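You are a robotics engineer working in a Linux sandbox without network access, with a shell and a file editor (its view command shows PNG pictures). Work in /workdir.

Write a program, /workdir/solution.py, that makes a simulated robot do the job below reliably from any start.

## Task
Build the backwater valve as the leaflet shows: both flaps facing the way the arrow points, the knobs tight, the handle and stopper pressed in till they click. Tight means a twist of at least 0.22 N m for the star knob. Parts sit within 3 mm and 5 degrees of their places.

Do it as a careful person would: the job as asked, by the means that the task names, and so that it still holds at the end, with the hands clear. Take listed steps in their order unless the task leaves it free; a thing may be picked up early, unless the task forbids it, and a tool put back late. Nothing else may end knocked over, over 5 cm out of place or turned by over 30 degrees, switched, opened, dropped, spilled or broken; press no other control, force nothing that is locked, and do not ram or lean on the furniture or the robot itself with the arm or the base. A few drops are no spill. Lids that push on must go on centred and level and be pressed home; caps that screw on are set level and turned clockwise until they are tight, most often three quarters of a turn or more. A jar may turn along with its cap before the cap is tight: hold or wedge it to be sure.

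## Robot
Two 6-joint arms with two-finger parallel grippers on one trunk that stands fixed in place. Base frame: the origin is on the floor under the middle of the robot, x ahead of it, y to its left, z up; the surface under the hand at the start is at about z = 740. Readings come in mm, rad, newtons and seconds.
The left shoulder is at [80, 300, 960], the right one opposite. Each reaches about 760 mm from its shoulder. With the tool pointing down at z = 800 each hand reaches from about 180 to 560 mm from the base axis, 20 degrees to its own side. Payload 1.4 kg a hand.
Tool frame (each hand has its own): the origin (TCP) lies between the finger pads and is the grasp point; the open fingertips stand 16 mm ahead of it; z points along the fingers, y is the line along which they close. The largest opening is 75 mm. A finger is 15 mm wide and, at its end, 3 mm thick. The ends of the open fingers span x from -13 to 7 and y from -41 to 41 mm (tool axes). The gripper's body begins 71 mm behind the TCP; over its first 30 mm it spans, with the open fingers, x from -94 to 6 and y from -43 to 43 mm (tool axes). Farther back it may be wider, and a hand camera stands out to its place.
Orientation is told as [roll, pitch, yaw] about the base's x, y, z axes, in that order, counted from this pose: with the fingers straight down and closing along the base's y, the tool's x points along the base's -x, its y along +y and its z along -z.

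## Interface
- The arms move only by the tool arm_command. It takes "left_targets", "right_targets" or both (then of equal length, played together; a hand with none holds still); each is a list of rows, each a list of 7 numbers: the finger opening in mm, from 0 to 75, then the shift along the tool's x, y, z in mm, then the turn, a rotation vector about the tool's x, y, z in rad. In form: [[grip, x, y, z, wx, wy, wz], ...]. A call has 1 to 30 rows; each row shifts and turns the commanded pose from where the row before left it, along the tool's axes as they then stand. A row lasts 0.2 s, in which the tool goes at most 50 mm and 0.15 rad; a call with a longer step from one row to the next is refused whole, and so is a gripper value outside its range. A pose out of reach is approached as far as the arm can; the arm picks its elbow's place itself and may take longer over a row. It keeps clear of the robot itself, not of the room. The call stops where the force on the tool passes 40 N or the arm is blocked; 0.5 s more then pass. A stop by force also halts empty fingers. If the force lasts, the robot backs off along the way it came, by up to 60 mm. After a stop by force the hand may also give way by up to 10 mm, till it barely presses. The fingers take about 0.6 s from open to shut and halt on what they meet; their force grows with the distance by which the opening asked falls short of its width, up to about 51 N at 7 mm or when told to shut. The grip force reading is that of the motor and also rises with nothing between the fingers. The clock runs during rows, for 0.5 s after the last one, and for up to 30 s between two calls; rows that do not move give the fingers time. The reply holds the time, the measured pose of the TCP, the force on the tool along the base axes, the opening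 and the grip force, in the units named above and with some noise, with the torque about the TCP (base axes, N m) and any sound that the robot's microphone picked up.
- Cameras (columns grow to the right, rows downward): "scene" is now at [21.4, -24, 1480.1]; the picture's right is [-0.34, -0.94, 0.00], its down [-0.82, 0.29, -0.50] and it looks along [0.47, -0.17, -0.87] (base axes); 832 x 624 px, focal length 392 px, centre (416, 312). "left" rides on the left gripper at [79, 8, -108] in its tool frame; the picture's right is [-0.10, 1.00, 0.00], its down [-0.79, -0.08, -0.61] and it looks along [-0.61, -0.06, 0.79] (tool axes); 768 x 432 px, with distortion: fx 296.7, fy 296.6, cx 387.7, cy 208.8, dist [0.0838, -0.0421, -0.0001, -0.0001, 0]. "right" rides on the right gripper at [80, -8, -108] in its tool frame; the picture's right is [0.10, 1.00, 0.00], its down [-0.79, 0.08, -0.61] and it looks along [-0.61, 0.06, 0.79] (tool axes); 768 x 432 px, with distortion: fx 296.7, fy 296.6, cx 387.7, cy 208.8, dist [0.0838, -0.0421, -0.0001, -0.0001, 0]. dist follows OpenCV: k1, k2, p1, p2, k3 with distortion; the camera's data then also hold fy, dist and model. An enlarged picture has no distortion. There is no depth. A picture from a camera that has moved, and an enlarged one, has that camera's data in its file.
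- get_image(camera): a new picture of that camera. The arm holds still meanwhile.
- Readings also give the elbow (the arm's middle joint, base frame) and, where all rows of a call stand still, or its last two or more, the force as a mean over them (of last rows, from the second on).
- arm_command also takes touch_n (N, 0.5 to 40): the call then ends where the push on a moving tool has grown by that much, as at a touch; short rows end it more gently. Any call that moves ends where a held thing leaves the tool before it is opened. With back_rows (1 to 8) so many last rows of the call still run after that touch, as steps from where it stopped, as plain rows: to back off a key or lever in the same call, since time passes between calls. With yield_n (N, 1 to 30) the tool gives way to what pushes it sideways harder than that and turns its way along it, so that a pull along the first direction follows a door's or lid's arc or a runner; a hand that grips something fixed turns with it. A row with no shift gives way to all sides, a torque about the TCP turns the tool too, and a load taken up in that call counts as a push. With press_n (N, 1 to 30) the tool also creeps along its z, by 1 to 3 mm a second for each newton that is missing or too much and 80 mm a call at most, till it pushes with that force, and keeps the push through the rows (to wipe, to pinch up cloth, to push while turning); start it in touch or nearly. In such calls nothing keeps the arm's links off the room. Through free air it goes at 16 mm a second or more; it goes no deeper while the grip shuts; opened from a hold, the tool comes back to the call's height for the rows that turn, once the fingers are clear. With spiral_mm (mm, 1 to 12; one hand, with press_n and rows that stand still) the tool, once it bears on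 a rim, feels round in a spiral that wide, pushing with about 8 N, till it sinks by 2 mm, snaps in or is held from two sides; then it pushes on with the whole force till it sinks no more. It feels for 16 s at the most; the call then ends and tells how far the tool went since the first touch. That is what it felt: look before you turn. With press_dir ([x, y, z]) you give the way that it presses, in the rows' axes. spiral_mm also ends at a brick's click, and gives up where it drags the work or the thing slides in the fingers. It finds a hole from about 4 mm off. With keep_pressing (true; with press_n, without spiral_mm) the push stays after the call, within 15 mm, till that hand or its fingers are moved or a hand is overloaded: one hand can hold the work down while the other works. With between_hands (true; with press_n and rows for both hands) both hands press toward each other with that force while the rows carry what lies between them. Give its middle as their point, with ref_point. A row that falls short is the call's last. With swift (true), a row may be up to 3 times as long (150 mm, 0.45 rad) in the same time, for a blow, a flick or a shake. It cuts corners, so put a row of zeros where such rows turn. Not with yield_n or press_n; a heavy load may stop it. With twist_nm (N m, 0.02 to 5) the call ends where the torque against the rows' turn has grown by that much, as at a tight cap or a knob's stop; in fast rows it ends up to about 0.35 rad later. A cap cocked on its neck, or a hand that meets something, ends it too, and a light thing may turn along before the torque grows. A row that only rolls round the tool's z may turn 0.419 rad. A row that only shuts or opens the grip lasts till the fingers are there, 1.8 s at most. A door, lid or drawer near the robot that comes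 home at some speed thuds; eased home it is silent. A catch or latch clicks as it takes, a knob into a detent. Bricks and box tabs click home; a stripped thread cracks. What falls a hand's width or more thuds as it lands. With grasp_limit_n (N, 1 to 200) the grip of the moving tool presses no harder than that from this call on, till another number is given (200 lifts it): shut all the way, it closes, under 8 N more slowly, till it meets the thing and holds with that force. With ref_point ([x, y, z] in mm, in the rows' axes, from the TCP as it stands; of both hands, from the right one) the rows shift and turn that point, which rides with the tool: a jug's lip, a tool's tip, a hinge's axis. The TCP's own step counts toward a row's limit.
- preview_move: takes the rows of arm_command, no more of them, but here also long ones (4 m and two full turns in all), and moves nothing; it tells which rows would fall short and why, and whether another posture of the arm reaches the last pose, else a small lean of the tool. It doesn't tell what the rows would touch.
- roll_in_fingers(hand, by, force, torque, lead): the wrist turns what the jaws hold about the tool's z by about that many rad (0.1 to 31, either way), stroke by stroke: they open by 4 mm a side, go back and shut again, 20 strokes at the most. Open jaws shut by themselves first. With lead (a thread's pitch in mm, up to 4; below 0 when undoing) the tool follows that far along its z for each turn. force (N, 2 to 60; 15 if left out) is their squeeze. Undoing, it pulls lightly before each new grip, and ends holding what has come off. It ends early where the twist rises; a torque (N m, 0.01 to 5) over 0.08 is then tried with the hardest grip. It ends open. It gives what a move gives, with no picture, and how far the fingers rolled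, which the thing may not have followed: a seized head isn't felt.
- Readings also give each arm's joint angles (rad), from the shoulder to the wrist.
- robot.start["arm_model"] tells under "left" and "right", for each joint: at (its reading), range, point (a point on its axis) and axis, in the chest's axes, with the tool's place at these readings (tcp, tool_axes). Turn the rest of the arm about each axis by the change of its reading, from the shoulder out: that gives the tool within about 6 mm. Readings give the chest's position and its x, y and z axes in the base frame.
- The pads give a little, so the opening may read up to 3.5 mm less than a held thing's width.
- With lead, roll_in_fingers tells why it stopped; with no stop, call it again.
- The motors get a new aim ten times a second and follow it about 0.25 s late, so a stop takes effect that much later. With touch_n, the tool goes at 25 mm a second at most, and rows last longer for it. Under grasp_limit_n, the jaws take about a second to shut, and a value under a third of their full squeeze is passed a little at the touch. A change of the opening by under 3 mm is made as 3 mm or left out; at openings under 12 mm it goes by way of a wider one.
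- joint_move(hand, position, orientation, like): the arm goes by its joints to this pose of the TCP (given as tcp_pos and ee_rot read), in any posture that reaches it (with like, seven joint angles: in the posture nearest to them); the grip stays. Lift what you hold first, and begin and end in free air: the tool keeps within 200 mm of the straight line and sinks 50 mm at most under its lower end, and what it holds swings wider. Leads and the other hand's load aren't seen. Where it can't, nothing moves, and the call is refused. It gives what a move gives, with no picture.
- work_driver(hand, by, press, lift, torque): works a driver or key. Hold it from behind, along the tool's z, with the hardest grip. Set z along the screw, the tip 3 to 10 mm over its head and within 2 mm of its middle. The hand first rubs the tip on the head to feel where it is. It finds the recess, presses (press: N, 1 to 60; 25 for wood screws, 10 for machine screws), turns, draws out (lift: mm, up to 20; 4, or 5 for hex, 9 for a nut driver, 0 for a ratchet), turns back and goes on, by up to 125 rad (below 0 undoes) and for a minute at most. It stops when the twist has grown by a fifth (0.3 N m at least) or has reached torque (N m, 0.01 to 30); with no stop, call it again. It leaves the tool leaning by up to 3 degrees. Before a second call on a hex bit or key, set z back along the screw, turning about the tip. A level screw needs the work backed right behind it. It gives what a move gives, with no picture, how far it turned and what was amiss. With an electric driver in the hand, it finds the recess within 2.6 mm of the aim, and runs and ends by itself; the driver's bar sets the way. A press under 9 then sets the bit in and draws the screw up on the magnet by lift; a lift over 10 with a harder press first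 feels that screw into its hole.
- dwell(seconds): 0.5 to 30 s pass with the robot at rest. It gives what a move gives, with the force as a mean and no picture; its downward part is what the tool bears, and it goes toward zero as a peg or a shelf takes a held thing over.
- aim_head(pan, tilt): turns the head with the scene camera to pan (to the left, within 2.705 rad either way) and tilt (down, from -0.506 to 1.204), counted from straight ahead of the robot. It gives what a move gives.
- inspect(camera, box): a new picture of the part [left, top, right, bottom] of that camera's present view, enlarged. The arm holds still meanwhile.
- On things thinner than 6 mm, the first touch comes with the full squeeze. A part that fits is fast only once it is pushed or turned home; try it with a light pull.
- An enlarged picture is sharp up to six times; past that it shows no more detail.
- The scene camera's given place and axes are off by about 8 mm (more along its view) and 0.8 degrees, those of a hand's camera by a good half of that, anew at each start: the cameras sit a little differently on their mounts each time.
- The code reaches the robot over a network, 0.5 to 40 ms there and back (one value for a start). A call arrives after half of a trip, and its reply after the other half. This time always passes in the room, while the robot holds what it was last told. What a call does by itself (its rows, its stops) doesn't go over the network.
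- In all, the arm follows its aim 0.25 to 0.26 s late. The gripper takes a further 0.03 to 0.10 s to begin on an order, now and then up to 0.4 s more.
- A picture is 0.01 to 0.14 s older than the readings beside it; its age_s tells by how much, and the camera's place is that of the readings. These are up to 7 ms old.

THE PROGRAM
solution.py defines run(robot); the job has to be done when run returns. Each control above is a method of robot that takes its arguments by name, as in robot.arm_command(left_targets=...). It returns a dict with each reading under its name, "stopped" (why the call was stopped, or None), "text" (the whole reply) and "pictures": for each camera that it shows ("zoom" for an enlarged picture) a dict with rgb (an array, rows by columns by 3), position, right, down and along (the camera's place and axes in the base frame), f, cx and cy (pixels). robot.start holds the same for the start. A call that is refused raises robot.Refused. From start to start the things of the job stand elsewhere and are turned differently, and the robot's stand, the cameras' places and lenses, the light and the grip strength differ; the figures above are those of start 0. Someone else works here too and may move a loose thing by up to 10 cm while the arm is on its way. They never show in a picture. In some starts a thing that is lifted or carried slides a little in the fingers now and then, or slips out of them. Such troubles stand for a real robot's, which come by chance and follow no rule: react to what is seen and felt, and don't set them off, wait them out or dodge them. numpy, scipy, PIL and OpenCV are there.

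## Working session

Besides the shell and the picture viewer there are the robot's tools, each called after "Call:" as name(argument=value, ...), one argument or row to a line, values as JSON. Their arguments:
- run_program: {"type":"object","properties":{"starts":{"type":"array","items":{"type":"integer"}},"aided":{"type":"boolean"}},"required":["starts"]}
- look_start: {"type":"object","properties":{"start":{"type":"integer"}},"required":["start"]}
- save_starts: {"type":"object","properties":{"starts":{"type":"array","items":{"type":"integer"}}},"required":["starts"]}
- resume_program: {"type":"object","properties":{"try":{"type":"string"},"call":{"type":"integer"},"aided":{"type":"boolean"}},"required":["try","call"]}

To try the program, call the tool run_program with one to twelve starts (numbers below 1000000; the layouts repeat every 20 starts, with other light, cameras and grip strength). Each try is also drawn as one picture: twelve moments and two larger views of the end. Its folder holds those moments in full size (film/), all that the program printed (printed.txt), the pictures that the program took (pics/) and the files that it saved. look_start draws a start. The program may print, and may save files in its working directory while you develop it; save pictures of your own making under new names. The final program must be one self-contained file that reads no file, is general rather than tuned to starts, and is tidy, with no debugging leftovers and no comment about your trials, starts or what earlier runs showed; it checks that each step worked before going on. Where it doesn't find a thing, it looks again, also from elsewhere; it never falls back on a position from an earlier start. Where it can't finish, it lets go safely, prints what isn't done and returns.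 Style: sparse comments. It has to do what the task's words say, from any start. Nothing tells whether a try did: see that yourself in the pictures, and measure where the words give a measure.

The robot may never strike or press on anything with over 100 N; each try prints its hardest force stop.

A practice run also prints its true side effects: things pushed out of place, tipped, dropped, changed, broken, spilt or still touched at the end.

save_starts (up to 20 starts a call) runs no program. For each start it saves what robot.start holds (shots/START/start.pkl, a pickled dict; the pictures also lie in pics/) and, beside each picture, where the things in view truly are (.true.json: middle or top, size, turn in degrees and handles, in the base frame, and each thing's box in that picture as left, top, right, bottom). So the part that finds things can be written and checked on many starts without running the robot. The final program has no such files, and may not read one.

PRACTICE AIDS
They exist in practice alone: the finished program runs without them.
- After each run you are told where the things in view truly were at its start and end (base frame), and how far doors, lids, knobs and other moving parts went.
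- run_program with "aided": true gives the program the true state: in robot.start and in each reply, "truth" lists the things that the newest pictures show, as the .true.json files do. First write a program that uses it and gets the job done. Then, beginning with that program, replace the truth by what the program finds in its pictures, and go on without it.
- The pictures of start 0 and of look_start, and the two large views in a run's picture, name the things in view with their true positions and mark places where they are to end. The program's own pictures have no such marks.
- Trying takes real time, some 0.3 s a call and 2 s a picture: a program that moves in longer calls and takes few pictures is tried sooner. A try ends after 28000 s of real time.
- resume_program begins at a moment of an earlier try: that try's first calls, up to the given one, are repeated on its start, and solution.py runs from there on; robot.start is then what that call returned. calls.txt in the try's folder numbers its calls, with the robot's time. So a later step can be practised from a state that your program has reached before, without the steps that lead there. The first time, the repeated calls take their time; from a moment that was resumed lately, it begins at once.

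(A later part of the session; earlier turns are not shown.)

```bash
cd /workdir && cat src/job.py
```

```text
# ---------------------------------------------------------------- the job

HOLES = np.array([(x, y, 0) for x, y in STUDS])
SHAFT, GATE_FOOT = np.array([(0, 0, 0), (0, 0, 12.0)]), np.array([(0, -62, 0), (0, 62, 0), (0, 0, 40.0)])
LID_LEVEL, KNOB_LEVEL, THREAD_START, PITCH = 3.0, 11.0, 18.0, 1.25
SQUARE = rad(3.3)
SNUG, TIGHT = 0.25, 0.36
STROKES = ((0.0, FIFTH), (0.7, FIFTH / 2))
# How a part may lie off its seat: along x, y and z (mm), and about them (rad).
GATE_PLAY, COVER_PLAY = vec(0.7, 0.7, 6, 0.02, 0.02, 0.01), vec(1.5, 1.5, 6, 0.02, 0.02, 0.01)
HANDLE_PLAY, ROUND_PLAY = vec(1.5, 1.5, 6, 0.007, 0.007, 0.05), vec(1.5, 1.5, 6, 0.007, 0.007, 0.3)
SLIDES_AT = rad(15)
PUSHES = (4, 10, 16, 22, 28, 34, 42)


def strokes(P, turn):
    return [P @ pose(R=rz(-a)) for a in np.linspace(0, turn, 9)]


def leaned(T, by, axis):
    """A tool pose on a knob with its foot at axis, leaning so much more."""
    return turned(T, rot(-by * T[:3, 1]), axis + 19 * UP)


class Job(Hands):
    def __init__(self, robot):
        super().__init__(robot)
        self.done, self.clicked = [], set()

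    def at(self, x, y, z, turn=0.0):
        return self.body.T @ pose((x, y, z), rz(turn))

    def loose(self):
        return [name for name in SORTS if name in self.things and name not in self.done and not self.holder(self.things[name])]

    def near(self, thing, seat, high, wide=3.5):
        """Whether a thing that no hand holds is at its seat, or up to so far over it."""
        off = thing.T[:3, 3] - seat[:3, 3]
        return not self.holder(thing) and math.hypot(*off[:2]) < wide and -4 < off[2] < high and tilt_of(thing.T) < 0.15

    def valve_views(self, points):
        """Close views of these points on the valve: from the head, then from the hands."""
        yield self.head.look(points, 25)
        for arm in sorted(self.arms, key=lambda arm: math.dist(arm.kin.base, points[0])):
            for q in [] if arm.held else self.near_views(arm, points.mean(0), 200, 0.6, self.obstacles(arm), 55, 2)[:1]:
                arm.travel(q, 50)
                view = arm.look(np.r_[points, self.at(0, 0, 0)[None, :3, 3]], 70)
                self.set_by_valve(arm, view, points.mean(0))
                arm.retire()
                yield view

    def examine(self, name, seat, play):
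        """Looks for a part on or near its seat, and tells whether it sits right."""
        sort, is_round = SORTS[name], play is ROUND_PLAY
        corners, thing = np.concatenate(sort.shape.corners), self.things.pop(name, None) or Thing(name, sort.shape, seat)
        for view in (view.without(name) for view in self.valve_views(apply(seat, corners))):
            fit = find_edges(sort.shape, seat, [view], play, keep=5, spacing=3)
            if fit.support > 0.5 and coloured(sort, fit.T, view, 0.4):
                thing.T, self.things[name] = fit.T, thing
                right = pose(seat[:3, 3], rz(yaw_of(fit.T if is_round else seat)))
                off = thing.corners() - apply(right, corners)
                level = -5 < off[:, 2].min() and off[:, 2].max() < 2.6
                if level and np.linalg.norm(off[:, :2], axis=1).max() < 3 and gap(fit.T, right)[1] < SQUARE:
                    if not is_round:
                        thing.T = fit_edges(sort.shape, fit.T, [view], play * (1, 1, 0.02, 0.05, 0.05, 1), 3, prior=right, spacing=3).T
                    return True
        return False

    def look_on_lid(self, name):
        rise, sort = FLANGE + KNOB_LEVEL - TABLE, SORTS[name]
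        sort = sort._replace(level=TABLE + rise + 5, rests=[(shifted(T, rise * UP), period) for T, period in sort.rests])
        for view in self.valve_views(self.things["lid"].corners()):
            for fit in self.guesses(sort, view):
                over_lid = (np.abs(apply(inv(self.body.T), fit.centre)[:2]) < (112, 92)).all()
                if over_lid and fit.support > sort.support and coloured(sort, fit.T, view, 0.5):
                    self.things[name] = Thing(name, sort.shape, fit.T)
                    return

    def locate(self, name, seat=None, play=None):
        """Brings what is known of the bench up to date, and returns the part."""
        self.park()
        self.forget_views()
        self.scan(self.head, [other for other in self.loose() if self.things[other].T[2, 3] < TABLE + 80])
        self.search(NEEDED)
        if name not in self.things and seat is not None:
            self.examine(name, seat, play)
        if name not in self.things and "lid" in self.done:
            self.look_on_lid(name)
        if name not in self.things:
            raise Trouble(f"the {name} was not found")
        return self.things[name]

    def check(self, name, seat, play):
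        if not self.examine(name, seat, play):
            raise Trouble(f"the {name} does not sit in its place")

    def model_valve(self):
        self.valve = Shape()
        for thing in map(self.things.get, self.built):
            self.valve.add(thing.shape, inv(self.body.T) @ thing.T)

    # ---- parts that no hand can get at

    def within_reach(self, thing, shift=0.0, most=3.5):
        """Whether the thing, shifted so, can be taken when the lid is on."""
        trial = Thing(thing.name, thing.shape, shifted(thing.T, shift))
        planner = Planner(self, trial, [])
        planner.obstacles = self.obstacles(without=[thing]) + [(LID, self.at(0, 0, LID_LEVEL))]
        return planner.first_cost() < most

    def free_along(self, points, way, obstacles, room):
        moved = np.concatenate([points + share * way for share in np.linspace(0, 1, int(np.linalg.norm(way) / 15) + 2)])
        return all(shape.clearance(apply(inv(T), moved), within=room + 1) > room for shape, T in obstacles)

    def pushes(self, thing):
        """Straight shifts over the free bench towards where the thing can well be taken, each with how far off it still ends."""
        obstacles, points, found = self.obstacles(without=[thing]), thing.corners(), []
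        grid = vec(*itertools.product(range(-260, 261, 20), range(-260, 261, 20), [0]))
        grid = grid[(np.linalg.norm(grid, axis=1) < 262) & (self.margin(thing.middle() + grid) > 80)]
        good = [shift for shift in grid if self.free_along(points + shift, 0 * shift, obstacles, 10) and self.within_reach(thing, shift, 1.0)]

        def off(shift):
            """A way back towards the robot counts threefold, as it is the hard one."""
            ways = np.array(good) - shift
            return np.sort(np.linalg.norm(ways, axis=1) - 2 * np.minimum(ways @ unit(thing.middle() * (1, 1, 0)), 0))[:7].mean()

        for way in (rz(a)[:, 0] for a in angles(0, 350, 10) if good):
            free = [far for far in range(40, 261, 20) if self.free_along(points, (far + 10) * way, obstacles, 12)]
            best = min(free, key=lambda far: off(far * way), default=0)
            found += [(off(far * way), far * way) for far in (best, 0.6 * best) if off(far * way) < off(0 * way) - 20]
        return sorted(found, key=lambda push: push[0])[:14]

    def sweeps(self, thing, gasket):
        """Goals that take the gasket, upright, down behind the thing, along and up again; past the fifth, poses only ask for room."""
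        obstacles, foot = self.obstacles(without=[thing, gasket]), thing.middle() * (1, 1, 0) + (TABLE + 6) * UP
        for (off, push), slant in itertools.product(self.pushes(thing), angles(-35, 35, 5)):
            drift = slant - np.clip(slant, -SLIDES_AT, SLIDES_AT)
            way, facing, lift = rz(-drift) @ unit(push), rz(math.atan2(push[1], push[0]) + slant - drift), 50 * UP
            end = way * (55 + (push @ facing[:, 0] - 20) / math.cos(slant))
            for rise, aside in itertools.product(angles(60, 110, 10), range(-70, 71, 10)):
                edge = pose(foot - 55 * way, facing @ ry(-rise)) @ pose((110, aside, 0))
                points, back = apply(edge, GASKET.cloud), end - 20 * way
                wide = max(abs(apply(inv(edge), P)[1]) for P in (foot - 25 * way, foot + push - end))
                legs = [(points, end, obstacles), (points, lift, obstacles + [(thing.shape, thing.T)]), (points + back, lift, obstacles)]
                if wide < 68 and all(self.free_along(*leg, 7) for leg in legs):
                    for P in (edge @ pose(R=rx(flip)) @ pose(-1.5 * UP) for flip in (0, math.pi)):
                        shifts = [lift, 0, end, back, back + lift, *(np.linspace(0 * end, end, 9) - 5 * UP)]
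                        yield off / 15 + (slant / rad(25)) ** 2 + (wide / 70) ** 2, [shifted(P, shift) for shift in shifts]

    def fetch(self, name):
        """Pushes a part to where a hand can take it, with the gasket, which has the length for that."""
        thing, gasket = self.things[name], self.locate("gasket")
        goals = list(self.sweeps(thing, gasket))
        if not goals:
            raise Trouble(f"no way found to get at the {name}")
        arm, poses = self.bring(gasket, goals)
        self.other(arm).retire()
        arm.travel(poses[0] @ inv(arm.grasp))
        view = arm.look()
        self.regard(arm, view)
        self.set_by_valve(arm, view, apply(arm.place(), TIPS))
        self.things.pop(name, None)
        for P in poses[:5]:
            if arm.glide(P @ inv(arm.grasp), 35):
                raise Trouble(f"the {arm.name} arm was stopped behind the {name}")
        self.regard(arm)
        self.locate(name)

    def fetch_all(self):
        for _ in range(5):
            far = [name for name in self.loose() if name in (*KNOBS, "handle", "stopper") and not self.within_reach(self.things[name])]
            try:
                for name in far:
                    self.fetch(name)
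            except Trouble as why:
                print(why)
                self.recover()
                self.locate("gasket")

    # ---- parts that are set in

    def set_in(self, name, seat, goals, lead, short, play):
        thing = self.locate(name, seat, play)
        if not self.near(thing, seat, 2.5):
            arm, poses = self.put(thing, goals, lead, short)
            seat = shifted(poses[-1], (seat[2, 3] - poses[-1][2, 3]) * UP)
            self.unhand(arm)
            self.leave(arm)
        self.check(name, seat, play)

    def fit_gate(self, name, x):
        goals = [((end - FLOOR) / 40, [self.at(x, 0, z) for z in (22, 8, end)]) for end in np.arange(FLOOR, -85, 10.5)]
        self.set_in(name, self.at(x, 0, FLOOR), goals, GATE_FOOT, 25, GATE_PLAY)

    def fit_cover(self, name, level, release, turns):
        if name == "gasket":
            self.fetch_all()
        goals = [(0, [self.at(0, 0, z, a) for z in (42, STUD_TOP + 5, release)]) for a in turns]
        self.set_in(name, self.at(0, 0, level), goals, HOLES, 4, COVER_PLAY)
        self.built.append(name)
        self.model_valve()

    # ---- knobs

    def hold_in_place(self, thing, goals):
        """Grips a part on the valve so that the hand can take it through a goal's poses; returns the arm and those."""
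        for _ in range(3):
            (_, arm, grip), (_, poses) = Planner(self, thing, goals).solve(direct=True)
            if self.grab(thing, arm, grip):
                return arm, poses
        raise Trouble(f"no hold on the {thing.name}")

    def start_thread(self, arm, first, axis):
        """Turns the held knob a little under a light push, and pulls lightly to feel that the thread has it; returns the turn."""
        arm.send([arm.aim_for(turned(first, rz(-a), axis), -RUB * UP, axis) for a in np.linspace(0, 0.4, 6)], twist_nm=SNUG)
        turn = -rotvec(arm.place() @ inv(first))[2]
        T = turned(first, rz(-turn), axis)
        for by in (9, 15):
            arm.glide(shifted(T, by * UP), 30)
            if (arm.place() - T)[2, 3] < 0.62 * by:
                arm.glide(T, 30)
                arm.held = None
                return turn
        raise Trouble(f"the {arm.held.name} has not caught the thread")

    def fit_strokes(self, arm, T, axis, stroke):
        """How far behind this pose the strokes best begin, and with what change of lean, for reach and for room."""
        obstacles, opening = self.obstacles(arm), arm.hold.width + kind_of(KNOB).spare

        def cost(back, lean):
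            margin = min(arm.joints_for(turned(leaned(T, lean, axis), rz(back - a), axis))[1] for a in (0, stroke))
            poses = [turned(leaned(T, lean + 0.035, axis), rz(back - a), axis) for a in np.linspace(0, stroke, 9)]
            room = min(arm.room_at(P, obstacles, opening) for P in poses)
            return max(0.25 - margin, 0) + 0.03 * np.clip(4 - room, 0, 10) + 0.1 * abs(back) + 0.2 * abs(lean)

        return min(itertools.product(np.arange(-0.3, min(stroke - 0.42, 0.4), 0.06), (0, -0.05, -0.1, -0.15)), key=lambda x: cost(*x))

    def screw(self, arm, stud, height, stroke):
        """Turns the held knob down stroke by stroke until it is tight, and opens the hand."""
        knob, width, across = arm.held, arm.hold.width, inv(arm.grasp)[:3, 1]
        T = self.at(*stud, height, yaw_of(inv(self.body.T) @ knob.T)) @ inv(arm.grasp)
        askew = (math.atan2(across[1], across[0]) + 0.1) % (FIFTH / 2) - 0.1
        axis, sunk, firm = self.at(*stud, height)[:3, 3], 0.0, 0
        back, lean = self.fit_strokes(arm, shifted(T, (KNOB_LEVEL - height) * UP), self.at(*stud, KNOB_LEVEL)[:3, 3], stroke)
        first, done = turned(T, rz(back), axis), back + self.start_thread(arm, T, axis)

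        def arc(start, end, step):
            T = shifted(first, -min(sunk, height - KNOB_LEVEL) * UP)
            return [turned(T, rz(-a), axis) for a in np.linspace(start, end, int(abs(end - start) / step) + 2)[1:]]

        for _ in range(round(20 * math.pi / stroke)):
            aims = [arm.aim_for(T) for T in arc(done, stroke, 0.05 if firm else 0.14)]
            stop = arm.send(aims + aims[-1:], twist_nm=TIGHT if firm else SNUG)
            reached = -rotvec(arm.place() @ inv(first))[2]
            sunk += PITCH * (reached - done) / (2 * math.pi)
            knob.T = self.at(*stud, max(height - sunk, KNOB_LEVEL), yaw_of(inv(self.body.T) @ arm.place() @ arm.grasp))
            if stop and "torque" not in stop:
                raise Trouble(f"the {arm.name} arm was stopped at the {knob.name}: {stop}")
            arm.fingers(width + kind_of(KNOB).spare)
            if stop and firm:
                if arm.send([arm.aim_for(T) for T in arc(reached, min(reached + 0.2, stroke + 0.08), 0.05)], twist_nm=TIGHT):
                    raise Trouble(f"the {arm.name} hand itself is blocked at the {knob.name}")
                return
            done, firm = (reached, 2) if stop else (askew, max(firm - 1, 0))
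            if not stop:
                first = leaned(first, lean, axis)
                poses = arc(stroke, done, 0.14)
                arm.send([arm.aim_for(T) for T in poses + poses[-1:]])
                arm.settle(poses[-1], 2.0, tries=1)
                arm.grasp, askew, lean = inv(poses[-1]) @ knob.T, 0.0, 0.0
            arm.fingers(0)
            if abs(arm.opening - width) > 4:
                del self.things[knob.name]
                raise Trouble(f"the {knob.name} is no longer on its stud")
        raise Trouble(f"the {knob.name} does not get tight")

    def fit_knob(self, name, stud):
        seat = self.at(*stud, KNOB_LEVEL)
        knob = self.locate(name, shifted(seat, 4 * UP), ROUND_PLAY)
        if self.near(knob, seat, 9, 6):
            arm, poses = self.hold_in_place(knob, [(cost, strokes(knob.T, stroke)) for cost, stroke in STROKES])
            height = min(knob.T[2, 3] - FLANGE, THREAD_START)
        else:
            goals = [(cost, [self.at(*stud, z, a) for z in (40, STUD_TOP + 4, THREAD_START)] + strokes(self.at(*stud, KNOB_LEVEL, a), stroke))
                     for a in angles(0, 348, 12) for cost, stroke in STROKES]
            (arm, poses), height = self.put(knob, goals, SHAFT, 6), THREAD_START
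            self.work_in(arm, poses[2], RUB)
        self.screw(arm, stud, height, gap(poses[-9], poses[-1])[1])
        self.leave(arm)
        self.check(name, pose(seat[:3, 3], knob.T[:3, :3]), ROUND_PLAY)

    # ---- parts that click in

    def heard_click(self):
        return any(sound in self.heard for sound in ("click", "snap"))

    def pressing_pose(self, thing, top):
        """An arm and a pose for pressing on a point with shut fingers, with little load on the soft wrist."""
        options, obstacles = [], self.obstacles(without=[thing])
        for arm, yaw, lean in itertools.product(self.arms, angles(0, 345, 15), angles(-5, 55, 5)):
            R = tool_axes(yaw, lean)
            tip = min((vec(x, 0, 15.5) for x in (-4, 4)), key=lambda tip: R[2] @ tip)
            T = pose(top - R @ tip, R)
            (q, margin), above = arm.joints_for(T), arm.joints_for(shifted(T, 45 * UP))[1]
            if min(margin, above) > 0.08:
                options.append((np.linalg.norm(arm.kin.levers(q, tip)[3:, 2]) / 60 + strain(margin), arm, T))
        for _, arm, T in sorted(options, key=lambda option: option[0]):
            if arm.room_at(shifted(T, -3 * UP), obstacles, 0) > 5:
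                return arm, T
        raise Trouble(f"no way found to press on the {thing.name}")

    def press(self, thing, seat):
        """Pushes the part down with shut fingers, harder each time, until it clicks."""
        top = apply(seat, thing.shape.bounds[1] * UP)
        arm, T = self.pressing_pose(thing, top)
        high = max((thing.T - seat)[2, 3], 5) + 6
        self.other(arm).retire()
        arm.fingers(0)
        arm.travel(shifted(T, max(high + 12, 45) * UP))
        self.set_by_valve(arm, arm.look(thing.corners(), 90), top)
        arm.glide(shifted(T, high * UP), 40)
        arm.settle(shifted(T, high * UP), 1.0)
        arm.glide(T, 20, touch_n=12)
        for force in PUSHES:
            aim = arm.aim_for(T, -force * UP, top)
            if self.heard_click() or arm.send([blend(arm.aim, aim, share) for share in (0.25, 0.5, 0.75, 1, 1)]):
                break
        arm.glide(T, 60)
        arm.glide(shifted(T, 45 * UP), 60)
        arm.retire()

    def fit_plug(self, name, x, depth, turns, play):
        boss = self.things["lid"].T @ pose((x, 0, BOSS_TOP))
        seat = shifted(boss, -depth * UP)
        thing, self.heard = self.locate(name, seat, play), ""
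        if not self.near(thing, seat, depth - 3, 6):
            self.clicked.discard(name)
            goals = [(0, [boss @ pose((0, 0, z), rz(a)) for z in (20, 4, 2 - depth)]) for a in turns]
            arm, _ = self.put(thing, goals, SHAFT, 0.4 * depth)
            self.unhand(arm)
            self.draw_back(arm)
        elif play is HANDLE_PLAY and abs(wrap(yaw_of(thing.T) - yaw_of(seat), math.pi)) > 0.7 * SQUARE:
            right = turned(thing.T, rz(wrap(yaw_of(seat) - yaw_of(thing.T), math.pi)), thing.T[:3, 3])
            arm, _ = self.hold_in_place(thing, [(0, [thing.T, right])])
            self.regard(arm)
            arm.glide(turned(arm.place(), rz(yaw_of(right) - yaw_of(thing.T)), thing.T[:3, 3]), 30)
            self.unhand(arm)
            self.draw_back(arm)
        if not self.heard_click() and not (name in self.clicked and self.near(thing, seat, 2.5, 6)):
            self.press(thing, seat)
        if self.heard_click():
            self.clicked.add(name)
        self.park()
        self.check(name, seat, play)
        if name not in self.clicked:
            raise Trouble(f"the {name} did not click")

    # ---- the whole

    def steps(self):
        yield from ((name, self.fit_gate, x) for name, x in zip(GATES, SLOTS))
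        yield "gasket", self.fit_cover, 0.0, 8.5, (0, math.pi)
        yield "lid", self.fit_cover, LID_LEVEL, LID_LEVEL, (0,)
        yield from ((name, self.fit_knob, stud) for name, stud in zip(KNOBS, STUDS))
        yield "handle", self.fit_plug, LOCK, 31.0, (0, math.pi), HANDLE_PLAY
        yield "stopper", self.fit_plug, TEST, 11.5, angles(0, 345, 15), ROUND_PLAY

    def recover(self):
        for arm in sorted(self.arms, key=lambda arm: bool(arm.held)) * 2:
            with contextlib.suppress(Trouble):
                self.clear_off(arm)

    def persist(self, step, *arguments, tries=9):
        for left in reversed(range(tries)):
            try:
                return step(*arguments)
            except Trouble as why:
                if not left:
                    raise
                print(f"{why}; trying again")
                self.recover()

    def number_knobs(self):
        """The knob farthest behind the body goes on first, while no other is in the arm's way."""
        for name, knob in zip(KNOBS, sorted(map(self.things.get, KNOBS), key=lambda knob: -(inv(self.body.T) @ knob.T)[1, 3])):
            knob.name, self.things[name] = name, knob

    def build(self):
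        self.persist(self.survey, tries=2)
        self.number_knobs()
        for name, step, *arguments in self.steps():
            if name not in self.done:
                self.persist(step, name, *arguments)
                self.done.append(name)

    def give_up(self):
        """Puts back what a hand holds, or failing that sets it down, and parks the arms."""
        self.recover()
        for thing in [arm.held for arm in self.arms if arm.held]:
            with contextlib.suppress(Trouble):
                self.lay(self.bring(thing, [(0, [shifted(thing.home, kind_of(thing.shape).lift * UP), thing.home])])[0], thing.home)
        for arm in self.arms:
            if arm.held:
                with contextlib.suppress(Trouble):
                    self.set_down(arm)
        self.recover()


def run(robot):
    job = Job(robot)
    try:
        job.build()
        print("The valve is built.")
    except Trouble as why:
        print(f"Stopped: {why}. Not done: {', '.join(name for name, *_ in job.steps() if name not in job.done)}.")
        job.give_up()
```

```bash
cd /workdir && cat src/sur.py
```

```text
# ---------------------------------------------------------------- finding things

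NEEDED = [name for name in SORTS if name not in ("leaflet", "block")]


def padded(view, mm):
    """The view with what stands in its way made larger."""
    view = copy.copy(view)
    view.blocks = {name: (shape, T, grow + mm) for name, (shape, T, grow) in view.blocks.items()}
    return view


def right_way_round(sort, fit, view):
    """The fit, or the same turned end for end, whichever shows the sort's marks better."""
    if sort.marks is None:
        return fit
    axis = UP if tilt_of(fit.T) < 0.1 and sort is GATE_SORT else fit.T[:3, 2]
    fits = [fit_edges(sort.shape, turned(fit.T, rot(a * axis), fit.T[:3, 3]), [view], AT_REST, 5, spacing=3) for a in (0, math.pi)]
    return max(fits, key=lambda f: f.support + fit_edges(sort.marks, f.T, [view], [0.5] * 3 + [0.003] * 3, 3, spacing=3).support)


def brightness(shape, T, view):
    W = apply(T, shape.cloud)
    u, v = view.project(W[view.sees(W)]).astype(int).T
    return np.median(view.rgb[v, u].max(1)) if len(u) else 64


def coloured(sort, T, view, share):
    return sort.colour == "other" or view.share(sort.shape, T, sort.colour)[1] > share


class Bench(Cell):
    def __init__(self, robot):
        super().__init__(robot)
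        self.body = self.top = self.unseen = None

    def missing(self, names=SORTS):
        return [name for name in names if name not in self.things]

    def margin(self, P):
        """How far points lie inside the bench's edge."""
        if self.top is None:
            return np.full(np.shape(P)[:-1], np.inf)
        T, half = self.top
        return (half - np.abs(apply(inv(T), P)[..., :2])).min(-1)

    def hazard(self, P):
        """How bad a fall from these points would be: the higher the worse, and worse by the body, by the edge or out of reach."""
        fall = np.maximum(P[..., 2] - TABLE, 0) / 130
        by_body = 1 - (np.abs(apply(inv(self.body.T), P)[..., :2]) - (150, 90)).max(-1) / 70
        far = np.min([np.linalg.norm((P - arm.kin.base)[..., :2], axis=-1) for arm in self.arms], 0) / 100 - 5
        return fall ** 2 + (np.clip(by_body, 0, 1) + np.clip(far, 0, 2) + np.clip(1 - self.margin(P) / 110, 0, 3)) * (0.3 + fall)

    def guesses(self, sort, view):
        """Fits of the sort to the patches of its colour that nothing known explains, the best first."""
        seen = view.whole(padded(view, 3).floor(sort.level)[1])
        level, size = apply(sort.rests[0][0], sum(sort.shape.bounds) / 2)[2], np.ptp(sort.shape.bounds, axis=0).max() / 2
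        fits = []
        for pixels in patches(view.colour(sort.colour) & seen & view.whole(self.margin(view.floor(level)[0]) > 15)):
            W = view.on_plane(pixels, level)
            centre, extent = (W.min(0) + W.max(0)) / 2, np.ptp(W, axis=0).max() / 2
            if 0.15 < len(pixels) / view.pixels(centre, 1.0) ** 2 / sort.area < 6 and np.linalg.norm(centre[:2]) < 1300:
                radius = min(abs(extent - size) + 0.5 * size + 5, 220)
                fits += sweep(sort.shape, sort.rests, view, seen, centre, radius, 4)[:1 + (sort is GATE_SORT)]
        return sorted((fit for fit in fits if fit.support > 0.3), key=lambda fit: -fit.support)

    def racked(self):
        return [self.things[name] for name in GATES if self.stands(name, 10)]

    def stands(self, name, level):
        return name in self.things and abs(self.things[name].T[2, 3] - TABLE - level) < 5 and tilt_of(self.things[name].T) < 0.1

    def beside(self, sort, view):
        """Steel mirrors the bench and may show no colour of its own, so the rack's other slot is always worth a look."""
        places = [gate.T @ pose((x, 0, 0)) for gate in self.racked() for x in (-70, 70) if sort is GATE_SORT]
        fits = [fit_edges(GATE, T, [view], AT_REST, 5, spacing=3) for T in places]
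        return sorted((fit for fit in fits if fit.count > 30), key=lambda fit: -fit.support)

    def confirm(self, name, sort, camera, guess):
        """Takes a close look at a guess; returns the thing if it is there."""
        thing = Thing(name, sort.shape, guess.T)
        view = camera.look(thing.corners(), 25)
        fits = sweep(sort.shape, sort.rests, view, view.whole(view.floor(TABLE)[1]), thing.middle(), 22)
        fits.append(fit_edges(sort.shape, guess.T, [view], AT_REST, 12, thing.middle(), spacing=3))
        fit = max(fits, key=lambda f: f.support + 0.7 * view.overlap(sort.shape, f.T, sort.colour, thing.middle()))
        fit = right_way_round(sort, fit, view)
        thing.T, thing.view, points = fit.T, view if sort is GATE_SORT else None, apply(fit.T, sort.shape.cloud)
        clash = any(t.shape.clearance(apply(inv(t.T), points)) < -3 for t in self.things.values() if t.shape not in (RACK, REST))
        if fit.support > sort.support and fit.count > 40 and view.sees(points).mean() > 0.3 and coloured(sort, fit.T, view, 0.5) and not clash:
            return thing

    def review(self, view, names):
        """Forgets the things that should show in this view and don't."""
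        for thing in [self.things[name] for name in names if name in self.things]:
            rest = view.without(thing.name)
            if padded(rest, 3).share(thing.shape, thing.T, "other")[0] > 0.6:
                fit = find_edges(thing.shape, thing.T, [rest], [4, 4, 1, 0.005, 0.005, 0.04], spacing=3)
                if fit.support < 0.4 or not coloured(SORTS[thing.name], fit.T, rest, 0.45):
                    del self.things[thing.name]

    def scan(self, camera, doubted=()):
        """Looks for whatever is missing with this camera, from where it is."""
        view, barren = camera.look(), []
        self.review(view, doubted)
        new_gate = self.missing(GATES)
        for name in self.missing():
            view.blocks, sort = self.blocks(camera.name), SORTS[name]
            for guess in [] if any(sort is s for s in barren) else self.beside(sort, view) + self.guesses(sort, view)[:3]:
                thing = self.confirm(name, sort, camera, guess)
                if thing:
                    self.things[name] = thing
                    break
            else:
                barren.append(sort)
        if new_gate and all(name in self.things and self.things[name].view for name in GATES):
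            self.tell_gates_apart()
        self.add_stands()
        view.blocks = self.blocks(camera.name)
        self.unseen = self.unseen[~padded(view, 12).sees(self.unseen) | ~view.inside(view.project(self.unseen), 20)]
        for thing in self.things.values():
            self.unseen = self.unseen[thing.shape.distance(apply(inv(thing.T), self.unseen)) > 15]

    def tell_gates_apart(self):
        """Judges each gate again, with the other known to stand in the way; the lighter one is the steel one."""
        gates, found = [self.things[name] for name in GATES], []
        for gate, other in (gates, gates[::-1]):
            view = gate.view.without(*GATES)
            view.blocks[other.name] = (GATE, other.T, 0.5)
            T = right_way_round(GATE_SORT, Fit(gate.T), view).T
            found.append((brightness(GATE, T, view), T, gate.view))
        for gate, (_, T, view) in zip(gates, sorted(found, key=lambda f: -f[0])):
            gate.T, gate.view = T, view

    def add_stands(self):
        """The rack and the gasket's rest are known by what stands in them."""
        gates = self.racked()
        if len(gates) == 2:
            self.things["rack"] = Thing("rack", RACK, pose((*(gates[0].T + gates[1].T)[:2, 3] / 2, TABLE), rz(yaw_of(gates[0].T))))
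        if self.stands("gasket", 16):
            self.things["rest"] = Thing("rest", REST, shifted(self.things["gasket"].T, -16 * UP))

    def forget_views(self):
        T, half = self.top
        cells = apply(T, [(x, y, 12) for x, y in itertools.product(*(np.arange(25 - h, h - 20, 25) for h in half))])
        self.unseen = cells[np.min([np.linalg.norm((cells - arm.kin.base)[:, :2], axis=1) for arm in self.arms], 0) < 780]

    def uncover(self):
        """Swings an arm, high up, out of the head's way to what it has not seen; tells whether that was worth it."""
        def gain(arm, q):
            view = self.head.sight()
            view.blocks.update(arm.blocks(q))
            return padded(view, 12).sees(self.unseen).sum()

        options = [(arm, arm.folded(outward, forward)) for arm in self.arms for outward in (-0.1, 0.4, 0.9, 1.4, 1.9) for forward in (0, 0.7)]
        arm, q = max(options, key=lambda option: gain(*option))
        if gain(arm, q) < 8:
            return False
        arm.travel(q, 50)
        self.scan(self.head)
        return True

    def peer(self):
        """Looks with a hand's camera where no camera has seen the bench yet; tells whether there was such a view."""
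        options = []
        for target in self.rng.permutation(self.unseen)[:10]:
            for arm in (arm for arm in self.arms if not arm.held):
                for q in itertools.islice(self.viewpoints(arm, target, (260, 420), (0.6, 1), self.obstacles(arm), 55, 600), 4):
                    view = arm.sight(arm.place(q) @ arm.mount)
                    view.blocks[arm.name] = (arm.shape(camera=False), arm.place(q), 1.5)
                    near = np.linalg.norm(self.unseen - view.T[:3, 3], axis=1) < 520
                    options.append(((padded(view, 12).sees(self.unseen) & view.inside(view.project(self.unseen), 30) & near).sum(), arm, q))
        gain, arm, q = max(options, key=lambda option: option[0], default=(0, None, None))
        if gain:
            arm.travel(q, 50)
            self.scan(arm)
        return gain > 0

    def search(self, names, by_hand=True):
        for look, tries in ((self.uncover, 3), (self.peer, 8 * by_hand)):
            for _ in range(tries):
                if not self.missing(names) or not look():
                    break
        self.park()

    def park(self):
        for arm in self.arms:
            arm.retire()

    def free_places(self, thing):
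        """Poses in which the thing may be laid down on the bench, within reach."""
        (T, half), obstacles, found = self.top, self.obstacles(without=[thing]), []
        for u in self.rng.uniform(-1, 1, (4000 * (thing.shape not in (GATE, GASKET)), 3)):
            P = pose(apply(T, (*(u[:2] * half), -TABLE)), rz(math.pi * u[2])) @ SORTS[thing.name].rests[0][0]
            if min(math.dist(P[:2, 3], arm.kin.base[:2]) for arm in self.arms) < 620 and len(found) < 500:
                points = apply(P, thing.shape.cloud)
                if self.margin(points).min() > 25 and all(shape.clearance(apply(inv(O), points)) > 18 for shape, O in obstacles):
                    found.append(P)
        if thing.shape is GASKET and "rest" in self.things:
            found += [self.things["rest"].T @ pose(16 * UP, rz(a)) for a in (0, math.pi)]
        return found

    # ---- the first looks

    def stow(self):
        for arm in self.arms:
            T = arm.place()
            tilt = rot(0.3 * np.cross(unit((T[:3, 3] - arm.kin.base) * (1, 1, 0)), UP))
            arm.glide(shifted(turned(T, tilt, T[:3, 3]), 130 * UP), 120)
            arm.travel(arm.folded(-arm.q[0] * arm.kin.sign))
            arm.retire()

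    def find_body(self):
        """Finds the bolted body, and corrects the head's camera so that the body is level at its height."""
        pan, tilt = self.head.home
        for outward, (more_pan, more_tilt) in itertools.product((1.2, 1.9, 0.2), ((0, 0), (0.6, -0.1), (-0.6, -0.1))):
            for arm in self.arms:
                if abs(arm.q[0] - arm.folded(outward)[0]) > 0.1:
                    arm.travel(arm.folded(outward))
            self.head.turn(pan + more_pan, tilt + more_tilt)
            wide = self.head.look()
            for guess in self.guesses(BODY_SORT, wide)[:2]:
                view = self.head.look(apply(guess.T, np.concatenate(BODY.corners)), 25)
                fit = right_way_round(BODY_SORT, find_edges(BODY, guess.T, [view], [8, 8, 10, 0.015, 0.015, 0.03]), view)
                fit = fit_edges(BODY, fit.T, [view], [30, 30, 30, 0.03, 0.03, 0.1], 8, spacing=3)
                if fit.support > BODY_SORT.support and fit.count > 200:
                    level = turned(np.eye(4), rot(np.cross(fit.T[:3, 2], UP)), view.T[:3, 3])
                    level[2, 3] += FLANGE - (level @ fit.T)[2, 3]
                    self.head.fix, wide.T = inv(self.head.given) @ level @ view.T, level @ wide.T
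                    body = Thing("body", BODY, pose((level @ fit.T)[:3, 3], rz(yaw_of(level @ fit.T))))
                    self.measure_bench(wide, body)
                    self.body = self.things["body"] = body
                    return
        raise Trouble("the valve body was not found")

    def measure_bench(self, view, body):
        pieces = [view.on_plane(pixels, TABLE)[:, :2] for pixels in patches(view.colour("wood") & view.whole(view.floor(TABLE)[1]), 7)]
        pieces = [P for P in pieces if len(P) > 300 and np.linalg.norm(P - body.T[:2, 3], axis=1).min() < 520]
        if not pieces:
            raise Trouble("the bench was not made out")
        middle, size, turn = cv2.minAreaRect(np.concatenate(pieces).astype(np.float32))
        self.top = pose((*middle, TABLE), rz(rad(turn))), vec(*size) / 2

    def survey(self):
        if self.body is None:
            self.stow()
            self.find_body()
        self.forget_views()
        self.scan(self.head)
        self.search(SORTS, by_hand=False)
        for arm in self.arms:
            if len(arm.sightings) < 4:
                self.calibrate(arm)
            arm.retire()
        self.search(SORTS)
        if self.missing(NEEDED):
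            raise Trouble("not found: " + ", ".join(self.missing(NEEDED)))

    # ---- getting the arms right

    def viewpoints(self, arm, target, distances, slopes, obstacles, room=55.0, tries=4000):
        """Postures from which the hand's camera looks down on the target, at these distances (mm) and slopes."""
        heading = math.atan2(*(target - arm.kin.base)[1::-1])
        for u in self.rng.uniform(-1, 1, (tries, 6)):
            R = tool_axes(heading + 1.7 * u[0], 0.45 + 0.9 * u[1], u[2])
            ray = unit(arm.mount[:3, :3] @ vec(0.45 * u[3], -0.34 + 0.12 * u[4], 1))
            if slopes[0] < -(R @ ray)[2] < slopes[1]:
                q, margin = arm.joints_for(pose(target - R @ (arm.mount[:3, 3] + ray * np.interp(u[5], (-1, 1), distances)), R))
                if margin > 0.12 and arm.room(q, obstacles) > room:
                    yield q

    def near_views(self, arm, target, nearest, slope, obstacles, room, count):
        """So many viewpoints: from close by, and from farther off if there are too few of those."""
        found = []
        for k in range(3):
            distances = (nearest + 150 * k, nearest + 150 * (k + 1))
            found += itertools.islice(self.viewpoints(arm, target, distances, (slope * 0.75 ** k, 1), obstacles, room), count - len(found))
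            if len(found) > count / 2:
                break
        return found

    def body_views(self, arm, count):
        """Postures, as different as can be, from which the hand's camera sees the body."""
        found = self.near_views(arm, apply(self.body.T, (0, 0, -30)), 265, 0.45, self.obstacles(arm), 55, 80)
        chosen = [min(found, key=lambda q: abs(q[4]) + abs(q[5]))] if found else []
        while len(chosen) < min(count, len(found)):
            chosen.append(max(found, key=lambda q: min(np.linalg.norm((q - c) * vec(1, 1.5, 1.5, 1, 1, 0.6)) for c in chosen)))
        tour = chosen[:1]
        for _ in chosen[1:]:
            tour.append(min((q for q in chosen if not any(q is t for t in tour)), key=lambda q: np.abs(q - tour[-1]).max()))
        return tour

    def sight_body(self, arm, view, doubt):
        """Corrects the arm's errors by how the body shows in its view."""
        view, T = view.without("body"), self.body.T
        loose = doubt * vec(1, 1, 1, 0.004, 0.004, 0.004)
        fit = find_edges(BODY, T, [view], loose, arm.place()[:3, 3], 5)
        if fit.support > 0.4 and fit.count > 100:
            fit = fit_edges(BODY, fit.T, [view], 3 * loose, 5, arm.place()[:3, 3], spacing=4)
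            arm.learn(T, fit)

    def sight_fingers(self, arm, view):
        """Corrects the camera's place on the hand by how the open fingers show; tells whether they did."""
        view = view.without(*view.blocks)
        view.T = arm.mount
        fit = find_edges(finger_outline(), np.eye(4), [view], [4, 4, 4, 0.002, 0.002, 0.002], spacing=3)
        if fit.support > 0.7:
            arm.mount = arm.mount_prior = shifted(arm.mount, TIPS - apply(fit.T, TIPS))
            arm.mount_sizes[:3] = 0.5
        return fit.support > 0.7

    def calibrate(self, arm):
        fingers = False
        for q in self.body_views(arm, 8):
            arm.travel(q, 50)
            fingers = fingers or self.sight_fingers(arm, arm.look(apply(arm.place(), finger_outline().corners[0]), 6))
            known = len(arm.sightings)
            view = arm.look(self.body.corners(), 40 if known < 2 else 10)
            self.sight_body(arm, view, 12 if known < 1 else 7 if known < 3 else 4)
        if len(arm.sightings) < 4:
            raise Trouble(f"the {arm.name} hand's camera does not make out the body")
```

```bash
cd /workdir && sed -n 1,437p src/vis.py | awk '/^class View/,0' | head -330
```

```text
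class View:
    """A picture without distortion, the camera's pose, and what stands in the way."""

    def __init__(self, picture, T=None):
        self.T = camera_pose(picture) if T is None else T
        self.f, self.c = float(picture["f"]), vec(picture["cx"], picture["cy"]) - 0.5
        self.rgb = np.ascontiguousarray(picture["rgb"])
        self.size = vec(*self.rgb.shape[1::-1])
        if picture.get("dist") is not None:
            K = np.array([[self.f, 0, self.c[0]], [0, picture["fy"], self.c[1]], [0, 0, 1]])
            self.rgb = cv2.undistort(self.rgb, K, np.array(picture["dist"], float), None, K * [[1], [1], [1]])
            self.free = cv2.undistort(np.full(self.rgb.shape[:2], 255, np.uint8), K, np.array(picture["dist"], float)) > 250
        else:
            self.free = np.ones(self.rgb.shape[:2], bool)
        tone = np.log(cv2.GaussianBlur(self.rgb.astype(np.float32), (0, 0), 0.8) + 25.0)
        self.tone = (tone @ np.array([[0.5, 0.9, 0.5], [0.5, -0.9, 0.5], [0.3, 0, -1.0]])).astype(np.float32)
        self.blocks, self.maps = {}, {}

    def without(self, *names):
        view = copy.copy(self)
        view.blocks = {name: block for name, block in self.blocks.items() if name not in names}
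        return view

    def project(self, P):
        Q = apply(inv(self.T), P)
        return self.c + self.f * Q[..., :2] / np.maximum(Q[..., 2:], 1e-3)

    def ray(self, uv):
        uv = np.asarray(uv, float)
        return np.concatenate([(uv - self.c) / self.f, np.ones(uv.shape[:-1] + (1,))], -1) @ self.T[:3, :3].T

    def on_plane(self, uv, z):
        d = self.ray(uv)
        return self.T[:3, 3] + d * (z - self.T[2, 3]) / d[..., 2:]

    def inside(self, uv, border=3):
        return ((uv > border) & (uv < self.size - 1 - border)).all(-1)

    def sees(self, P):
        uv = self.project(P)
        ok = self.inside(uv) & (apply(inv(self.T), P)[:, 2] > 15)
        ok[ok] = self.free[uv[ok, 1].astype(int), uv[ok, 0].astype(int)]
        for shape, T, grow in self.blocks.values():
            ok[ok] = ~shape.hides(apply(inv(T), P[ok]), apply(inv(T), self.T[:3, 3]), grow)
        return ok

    def edges_of(self, shape, T, spacing=5.0):
        P, D = shape.samples(apply(inv(T), self.T[:3, 3]), spacing / self.f)
        W = apply(T, P)
        ok = self.sees(W)
        P, W, D = P[ok], W[ok], D[ok] @ T[:3, :3].T
        uv = self.project(W)
        along = self.project(W + 0.1 * D) - uv
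        along /= np.linalg.norm(along, axis=1)[:, None] + 1e-12
        return P, uv, along[:, ::-1] * (1, -1)

    def pixels(self, point, mm):
        return mm * self.f / np.linalg.norm(point - self.T[:3, 3])

    def doubt(self, W):
        """Variance (px) to give each edge point for the errors that neighbouring points share."""
        return len(W) / 30 * (0.1 + self.pixels(W.mean(0), 0.15) ** 2)

    def information(self, shape, T, centre):
        """What this view would tell about the shape's pose."""
        P, _, normal = self.edges_of(shape, T, 4.0)
        if len(P) < 12:
            return np.zeros((6, 6))
        J = jacobian(self, apply(T, P), normal, centre)
        return J.T @ J / (1 + self.doubt(apply(T, P)))

    def pick(self, image, uv):
        m = uv.astype(np.float32)
        return cv2.remap(image, m[..., 0], m[..., 1], cv2.INTER_LINEAR, borderMode=cv2.BORDER_REPLICATE)

    def nearness(self, radius):
        """For eight directions, at half size: how strong an edge of that direction lies within about radius pixels."""
        if 0 not in self.maps:
            gx, gy = (cv2.Sobel(self.tone, cv2.CV_32F, k, 1 - k, ksize=3) / 4 for k in (1, 0))
            c, s = (cv2.GaussianBlur(m.sum(2), (0, 0), 1.2) for m in (gx * gx - gy * gy, 2 * gx * gy))
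            size, angle = strength(1.2 * np.sqrt(np.hypot(c, s))), np.arctan2(s, c) / 2
            self.maps[0] = [cv2.dilate(size * (np.abs(wrap(angle - k * math.pi / 8, math.pi)) < 0.3), np.ones((2, 2)), anchor=(0, 0))[::2, ::2]
                            for k in range(8)]
        if radius not in self.maps:
            disc = cv2.getStructuringElement(cv2.MORPH_ELLIPSE, (radius // 3 * 2 + 1,) * 2)
            maps = [cv2.GaussianBlur(cv2.dilate(m, disc), (0, 0), radius / 4) for m in self.maps[0]]
            self.maps[radius] = np.array([m - 0.7 * cv2.GaussianBlur(m, (0, 0), 2 * radius) for m in maps])
        return self.maps[radius]

    def colour(self, name):
        if name not in self.maps:
            self.maps.update(colour_masks(self.rgb))
        return self.maps[name]

    def share(self, shape, T, colour):
        """How much of the shape is in sight, and how much of that has this colour."""
        W = apply(T, shape.cloud)
        seen = self.sees(W)
        u, v = self.project(W[seen]).round().astype(int).T
        return seen.mean(), cv2.dilate(self.colour(colour).astype(np.uint8), np.ones((5, 5)))[v, u].sum() / max(len(u), 1)

    def overlap(self, shape, T, colour, centre):
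        """How well the shape's silhouette agrees with the pixels of this colour round the centre."""
        window, filled = np.zeros((2, *self.free.shape), np.uint8)
        cv2.circle(window, self.project(centre).astype(int), int(self.pixels(centre, 0.8 * math.dist(*shape.bounds))), 1, -1)
        for corners in shape.corners:
            cv2.fillConvexPoly(filled, cv2.convexHull(self.project(apply(T, corners)).astype(np.int32)), 1)
        found = self.colour(colour) * window
        return (found & filled).sum() / max((found | filled).sum(), 1)

    def floor(self, z):
        """Where every fourth pixel meets this level, and whether nothing known hides that point."""
        uv = np.stack(np.meshgrid(*(np.arange(1.5, n, 4) for n in self.size)), -1)
        W, seen = self.on_plane(uv, z), self.ray(uv)[..., 2] < -0.05
        seen[seen] = self.sees(W[seen])
        return W, seen

    def whole(self, mask):
        return cv2.resize(mask.astype(np.uint8), None, fx=4, fy=4, interpolation=cv2.INTER_NEAREST)[:int(self.size[1]), :int(self.size[0])] > 0

    def contrast(self, uv, normal, reach):
        """Colour change across each edge point, at whole pixel offsets from -reach to reach."""
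        line = uv[:, None] + normal[:, None] * np.arange(-reach - 1, reach + 2)[None, :, None]
        side = (normal[:, ::-1] * (1, -1))[:, None]
        tone = sum(self.pick(self.tone, line + side * s) for s in (-1.5, 0, 1.5)) / 3
        return np.linalg.norm(tone[:, 2:] - tone[:, :-2], axis=2)


def strength(g):
    return g * g / (g * g + 0.1 ** 2)


def jacobian(view, W, normal, centre):
    R = view.T[:3, :3]
    Q = (W - view.T[:3, 3]) @ R
    g = (np.c_[normal, -(normal * Q[:, :2]).sum(1) / Q[:, 2]] * (view.f / Q[:, 2:])) @ R.T
    return np.c_[g, np.cross(W - centre, g)]


class Fit:
    def __init__(self, T, support=0.0, count=0, info=np.zeros((6, 6)), centre=np.zeros(3)):
        self.T, self.support, self.count, self.info, self.centre = T, support, count, info, centre

    def spread(self):
        """Covariance (mm, rad) of the pose about its centre."""
        return np.linalg.inv(self.info + np.diag([1e-4] * 3 + [1.0] * 3))


def stiffness(sizes, R=np.eye(3)):
    """The information matrix for errors of these sizes along and about the axes R; a matrix stays as it is."""
    A, sizes = np.kron(np.eye(2), R), np.asarray(sizes, float)
    return sizes if sizes.ndim == 2 else A @ np.diag(1 / sizes ** 2) @ A.T


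def fit_edges(shape, T, views, loose, reach=12, centre=None, prior=None, spacing=5.0):
    """Moves the shape till its edges lie on those in the views; loose is how far it may be off from the prior."""
    centre = T[:3, 3].copy() if centre is None else centre
    prior = T if prior is None else prior
    stiff, anchor = stiffness(loose), apply(inv(T), centre)
    for width in [r for r in (40, 28, 18, 12, 8, 5, 3) if r <= reach] + [3]:
        found = []
        for view in views:
            P, uv, normal = view.edges_of(shape, T, spacing)
            if len(P):
                g = view.contrast(uv, normal, width + 1)
                a, b, c = g[:, :-2], g[:, 1:-1], g[:, 2:]
                score = np.where((b >= a) & (b > c), strength(b) * np.sqrt(b / (g.max(1, keepdims=True) + 1e-6)), 0)
                at = np.arange(-width, width + 1) + np.clip(0.5 * (a - c) / np.minimum(a - 2 * b + c, -1e-6), -0.5, 0.5)
                found.append((view, P, normal, (uv * normal).sum(1)[:, None] + at, score))
        if sum(len(f[1]) for f in found) < 12:
            return Fit(T)
        for sigma in width * vec(0.7, 0.5, 0.35, 0.25):
            centre = apply(T, anchor)
            info, pull, good = np.zeros((6, 6)), np.zeros(6), []
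            for view, P, normal, at, score in found:
                W = apply(T, P)
                off = at - (view.project(W) * normal).sum(1)[:, None]
                like = score * np.exp(-0.5 * (off / sigma) ** 2)
                w = like / (like.sum(1, keepdims=True) + 0.1) / (4 * sigma * sigma + view.doubt(W))
                J = jacobian(view, W, normal, centre)
                info += J.T @ (J * w.sum(1)[:, None])
                pull += J.T @ (w * off).sum(1)
                good.append((score * np.exp(-0.5 * (off / 1.5) ** 2)).max(1))
            T = twisted(T, np.linalg.solve(info + stiff, pull + stiff @ twist_between(T, prior, centre)), centre)
    good = np.concatenate(good)
    return Fit(T, float(good.mean()), len(good), info, centre)


def edge_score(maps, u, v, normal):
    direction = np.round(np.arctan2(normal[:, 1], normal[:, 0]) * 8 / math.pi).astype(int) % 8
    u, v = (np.clip(c / 2 + 0.25, 0, n - 1).astype(int) for c, n in ((u, maps.shape[2]), (v, maps.shape[1])))
    return maps[direction, v, u].mean(-1)


def likely_poses(shape, T, view, stiff, centre, keep):
    """Twists of the shape, within what stiff allows, that bring its edges near those in the picture."""
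    P, uv, normal = view.edges_of(shape, T, 5.0)
    if len(P) < 12:
        return []
    pick, rng = np.linspace(0, len(P) - 1, min(len(P), 160)).astype(int), np.random.default_rng(0)
    W, uv, normal = apply(T, P[pick]), uv[pick], normal[pick]
    Ju, Jv, J = (jacobian(view, W, n, centre) for n in (np.tile((1.0, 0), (len(W), 1)), np.tile((0, 1.0), (len(W), 1)), normal))
    metric, spread = J.T @ J / len(J), np.linalg.inv(stiff)
    sizes = np.sqrt(np.abs(np.linalg.eigvals(spread @ metric)))
    radius = next((r for r in (2, 3, 4, 6, 8, 12) if np.prod(np.maximum(2.5 * sizes / r, 1)) < 500), 16)

    def scores(x):
        return edge_score(view.nearness(radius), uv[:, 0] + x @ Ju.T, uv[:, 1] + x @ Jv.T, normal) - 0.004 * ((x @ stiff) * x).sum(-1)

    def distinct(x, count):
        x, chosen = x[np.argsort(-scores(x))[:400]], []
        while len(x) and len(chosen) < count:
            chosen.append(x[0])
            x = x[(((x - x[0]) @ metric) * (x - x[0])).sum(1) > 1.5 * radius ** 2]
        return np.array(chosen)

    x = distinct(np.r_[np.zeros((1, 6)), 1.25 * rng.normal(size=(5000, 6)) @ np.linalg.cholesky(spread).T], 16)
    for radius in [r for r in (16, 12, 8, 6, 4, 3, 3, 2) if r <= radius]:
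        near = x[:, None] + rng.normal(size=(len(x), 100, 6)) @ np.linalg.cholesky(np.linalg.inv(2 * stiff + 4 * metric / radius ** 2)).T
        near[:, 0] = x
        x = near[np.arange(len(x)), scores(near).argmax(1)]
    return distinct(x, keep)


def find_edges(shape, T, views, loose, centre=None, keep=3, spacing=5.0):
    """The best of the fits that begin at the likely poses in the first view."""
    centre, stiff = apply(T, sum(shape.bounds) / 2) if centre is None else centre, stiffness(loose)
    fits = [fit_edges(shape, twisted(T, x, centre), views, stiff, 8, centre + x[:3], T, spacing)
            for x in likely_poses(shape, T, views[0], stiff, centre, keep)]

    def merit(fit):
        x = twist_between(T, fit.T, centre)
        return fit.support - 0.004 * x @ stiff @ x

    return max(fits, key=merit, default=Fit(T, centre=centre))


def sweep(shape, rests, view, seen, centre, radius, keep=5):
    """Tries a shape's rests at all turns and places within the radius, against the pixels seen; returns the best fits."""
    size, scale = np.linalg.norm((shape.bounds[1] - shape.bounds[0])[:2]) / 2, view.pixels(centre, 1.0)
    reach = next((r for r in (2, 3, 4, 6, 8, 12) if 11 * r > max(radius, 0.8 * size) * scale), 16)
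    step, bare = reach / scale, view.without(*view.blocks)
    grid = vec(*itertools.product(range(-30, 31), range(-30, 31), [0])) * step
    grid, maps, found = grid[np.linalg.norm(grid, axis=1) <= radius + step / 2], view.nearness(reach) * seen[::2, ::2], []
    facing = math.atan2(*(centre - view.T[:3, 3])[1::-1]) - math.pi / 2
    middle = sum(shape.bounds) / 2
    for rest, period in rests:
        found.append([])
        under = view.on_plane(view.project(centre), apply(rest, middle)[2]) * (1, 1, 0)
        for yaw in np.linspace(-period / 2, period / 2, int(period * size / step / 1.2) + 1, endpoint=False):
            T = pose(under, rz(facing + yaw)) @ rest
            P, _, normal = bare.edges_of(shape, T, 3.0)
            if len(P) > 11:
                some = np.linspace(0, len(P) - 1, min(len(P), 120)).astype(int)
                score = edge_score(maps, *np.moveaxis(view.project(apply(T, P[some]) + grid[:, None]), 2, 0), normal[some])
                found[-1].append((score.max(), shifted(T, grid[score.argmax()])))
    chosen, corners = [max(some, key=lambda f: f[0])[1] for some in found if some], np.concatenate(shape.corners)
    for _, T in sorted(sum(found, []), key=lambda f: -f[0]):
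        if len(chosen) < keep + len(rests) - 1 and all(np.abs(apply(T, corners) - apply(other, corners)).max() > 2.5 * step for other in chosen):
            chosen.append(T)
    fits = [fit_edges(shape, T, [view], AT_REST, min(12, 2 * reach), apply(T, middle), spacing=3) for T in chosen]
    return sorted(fits, key=lambda fit: -fit.support)
```

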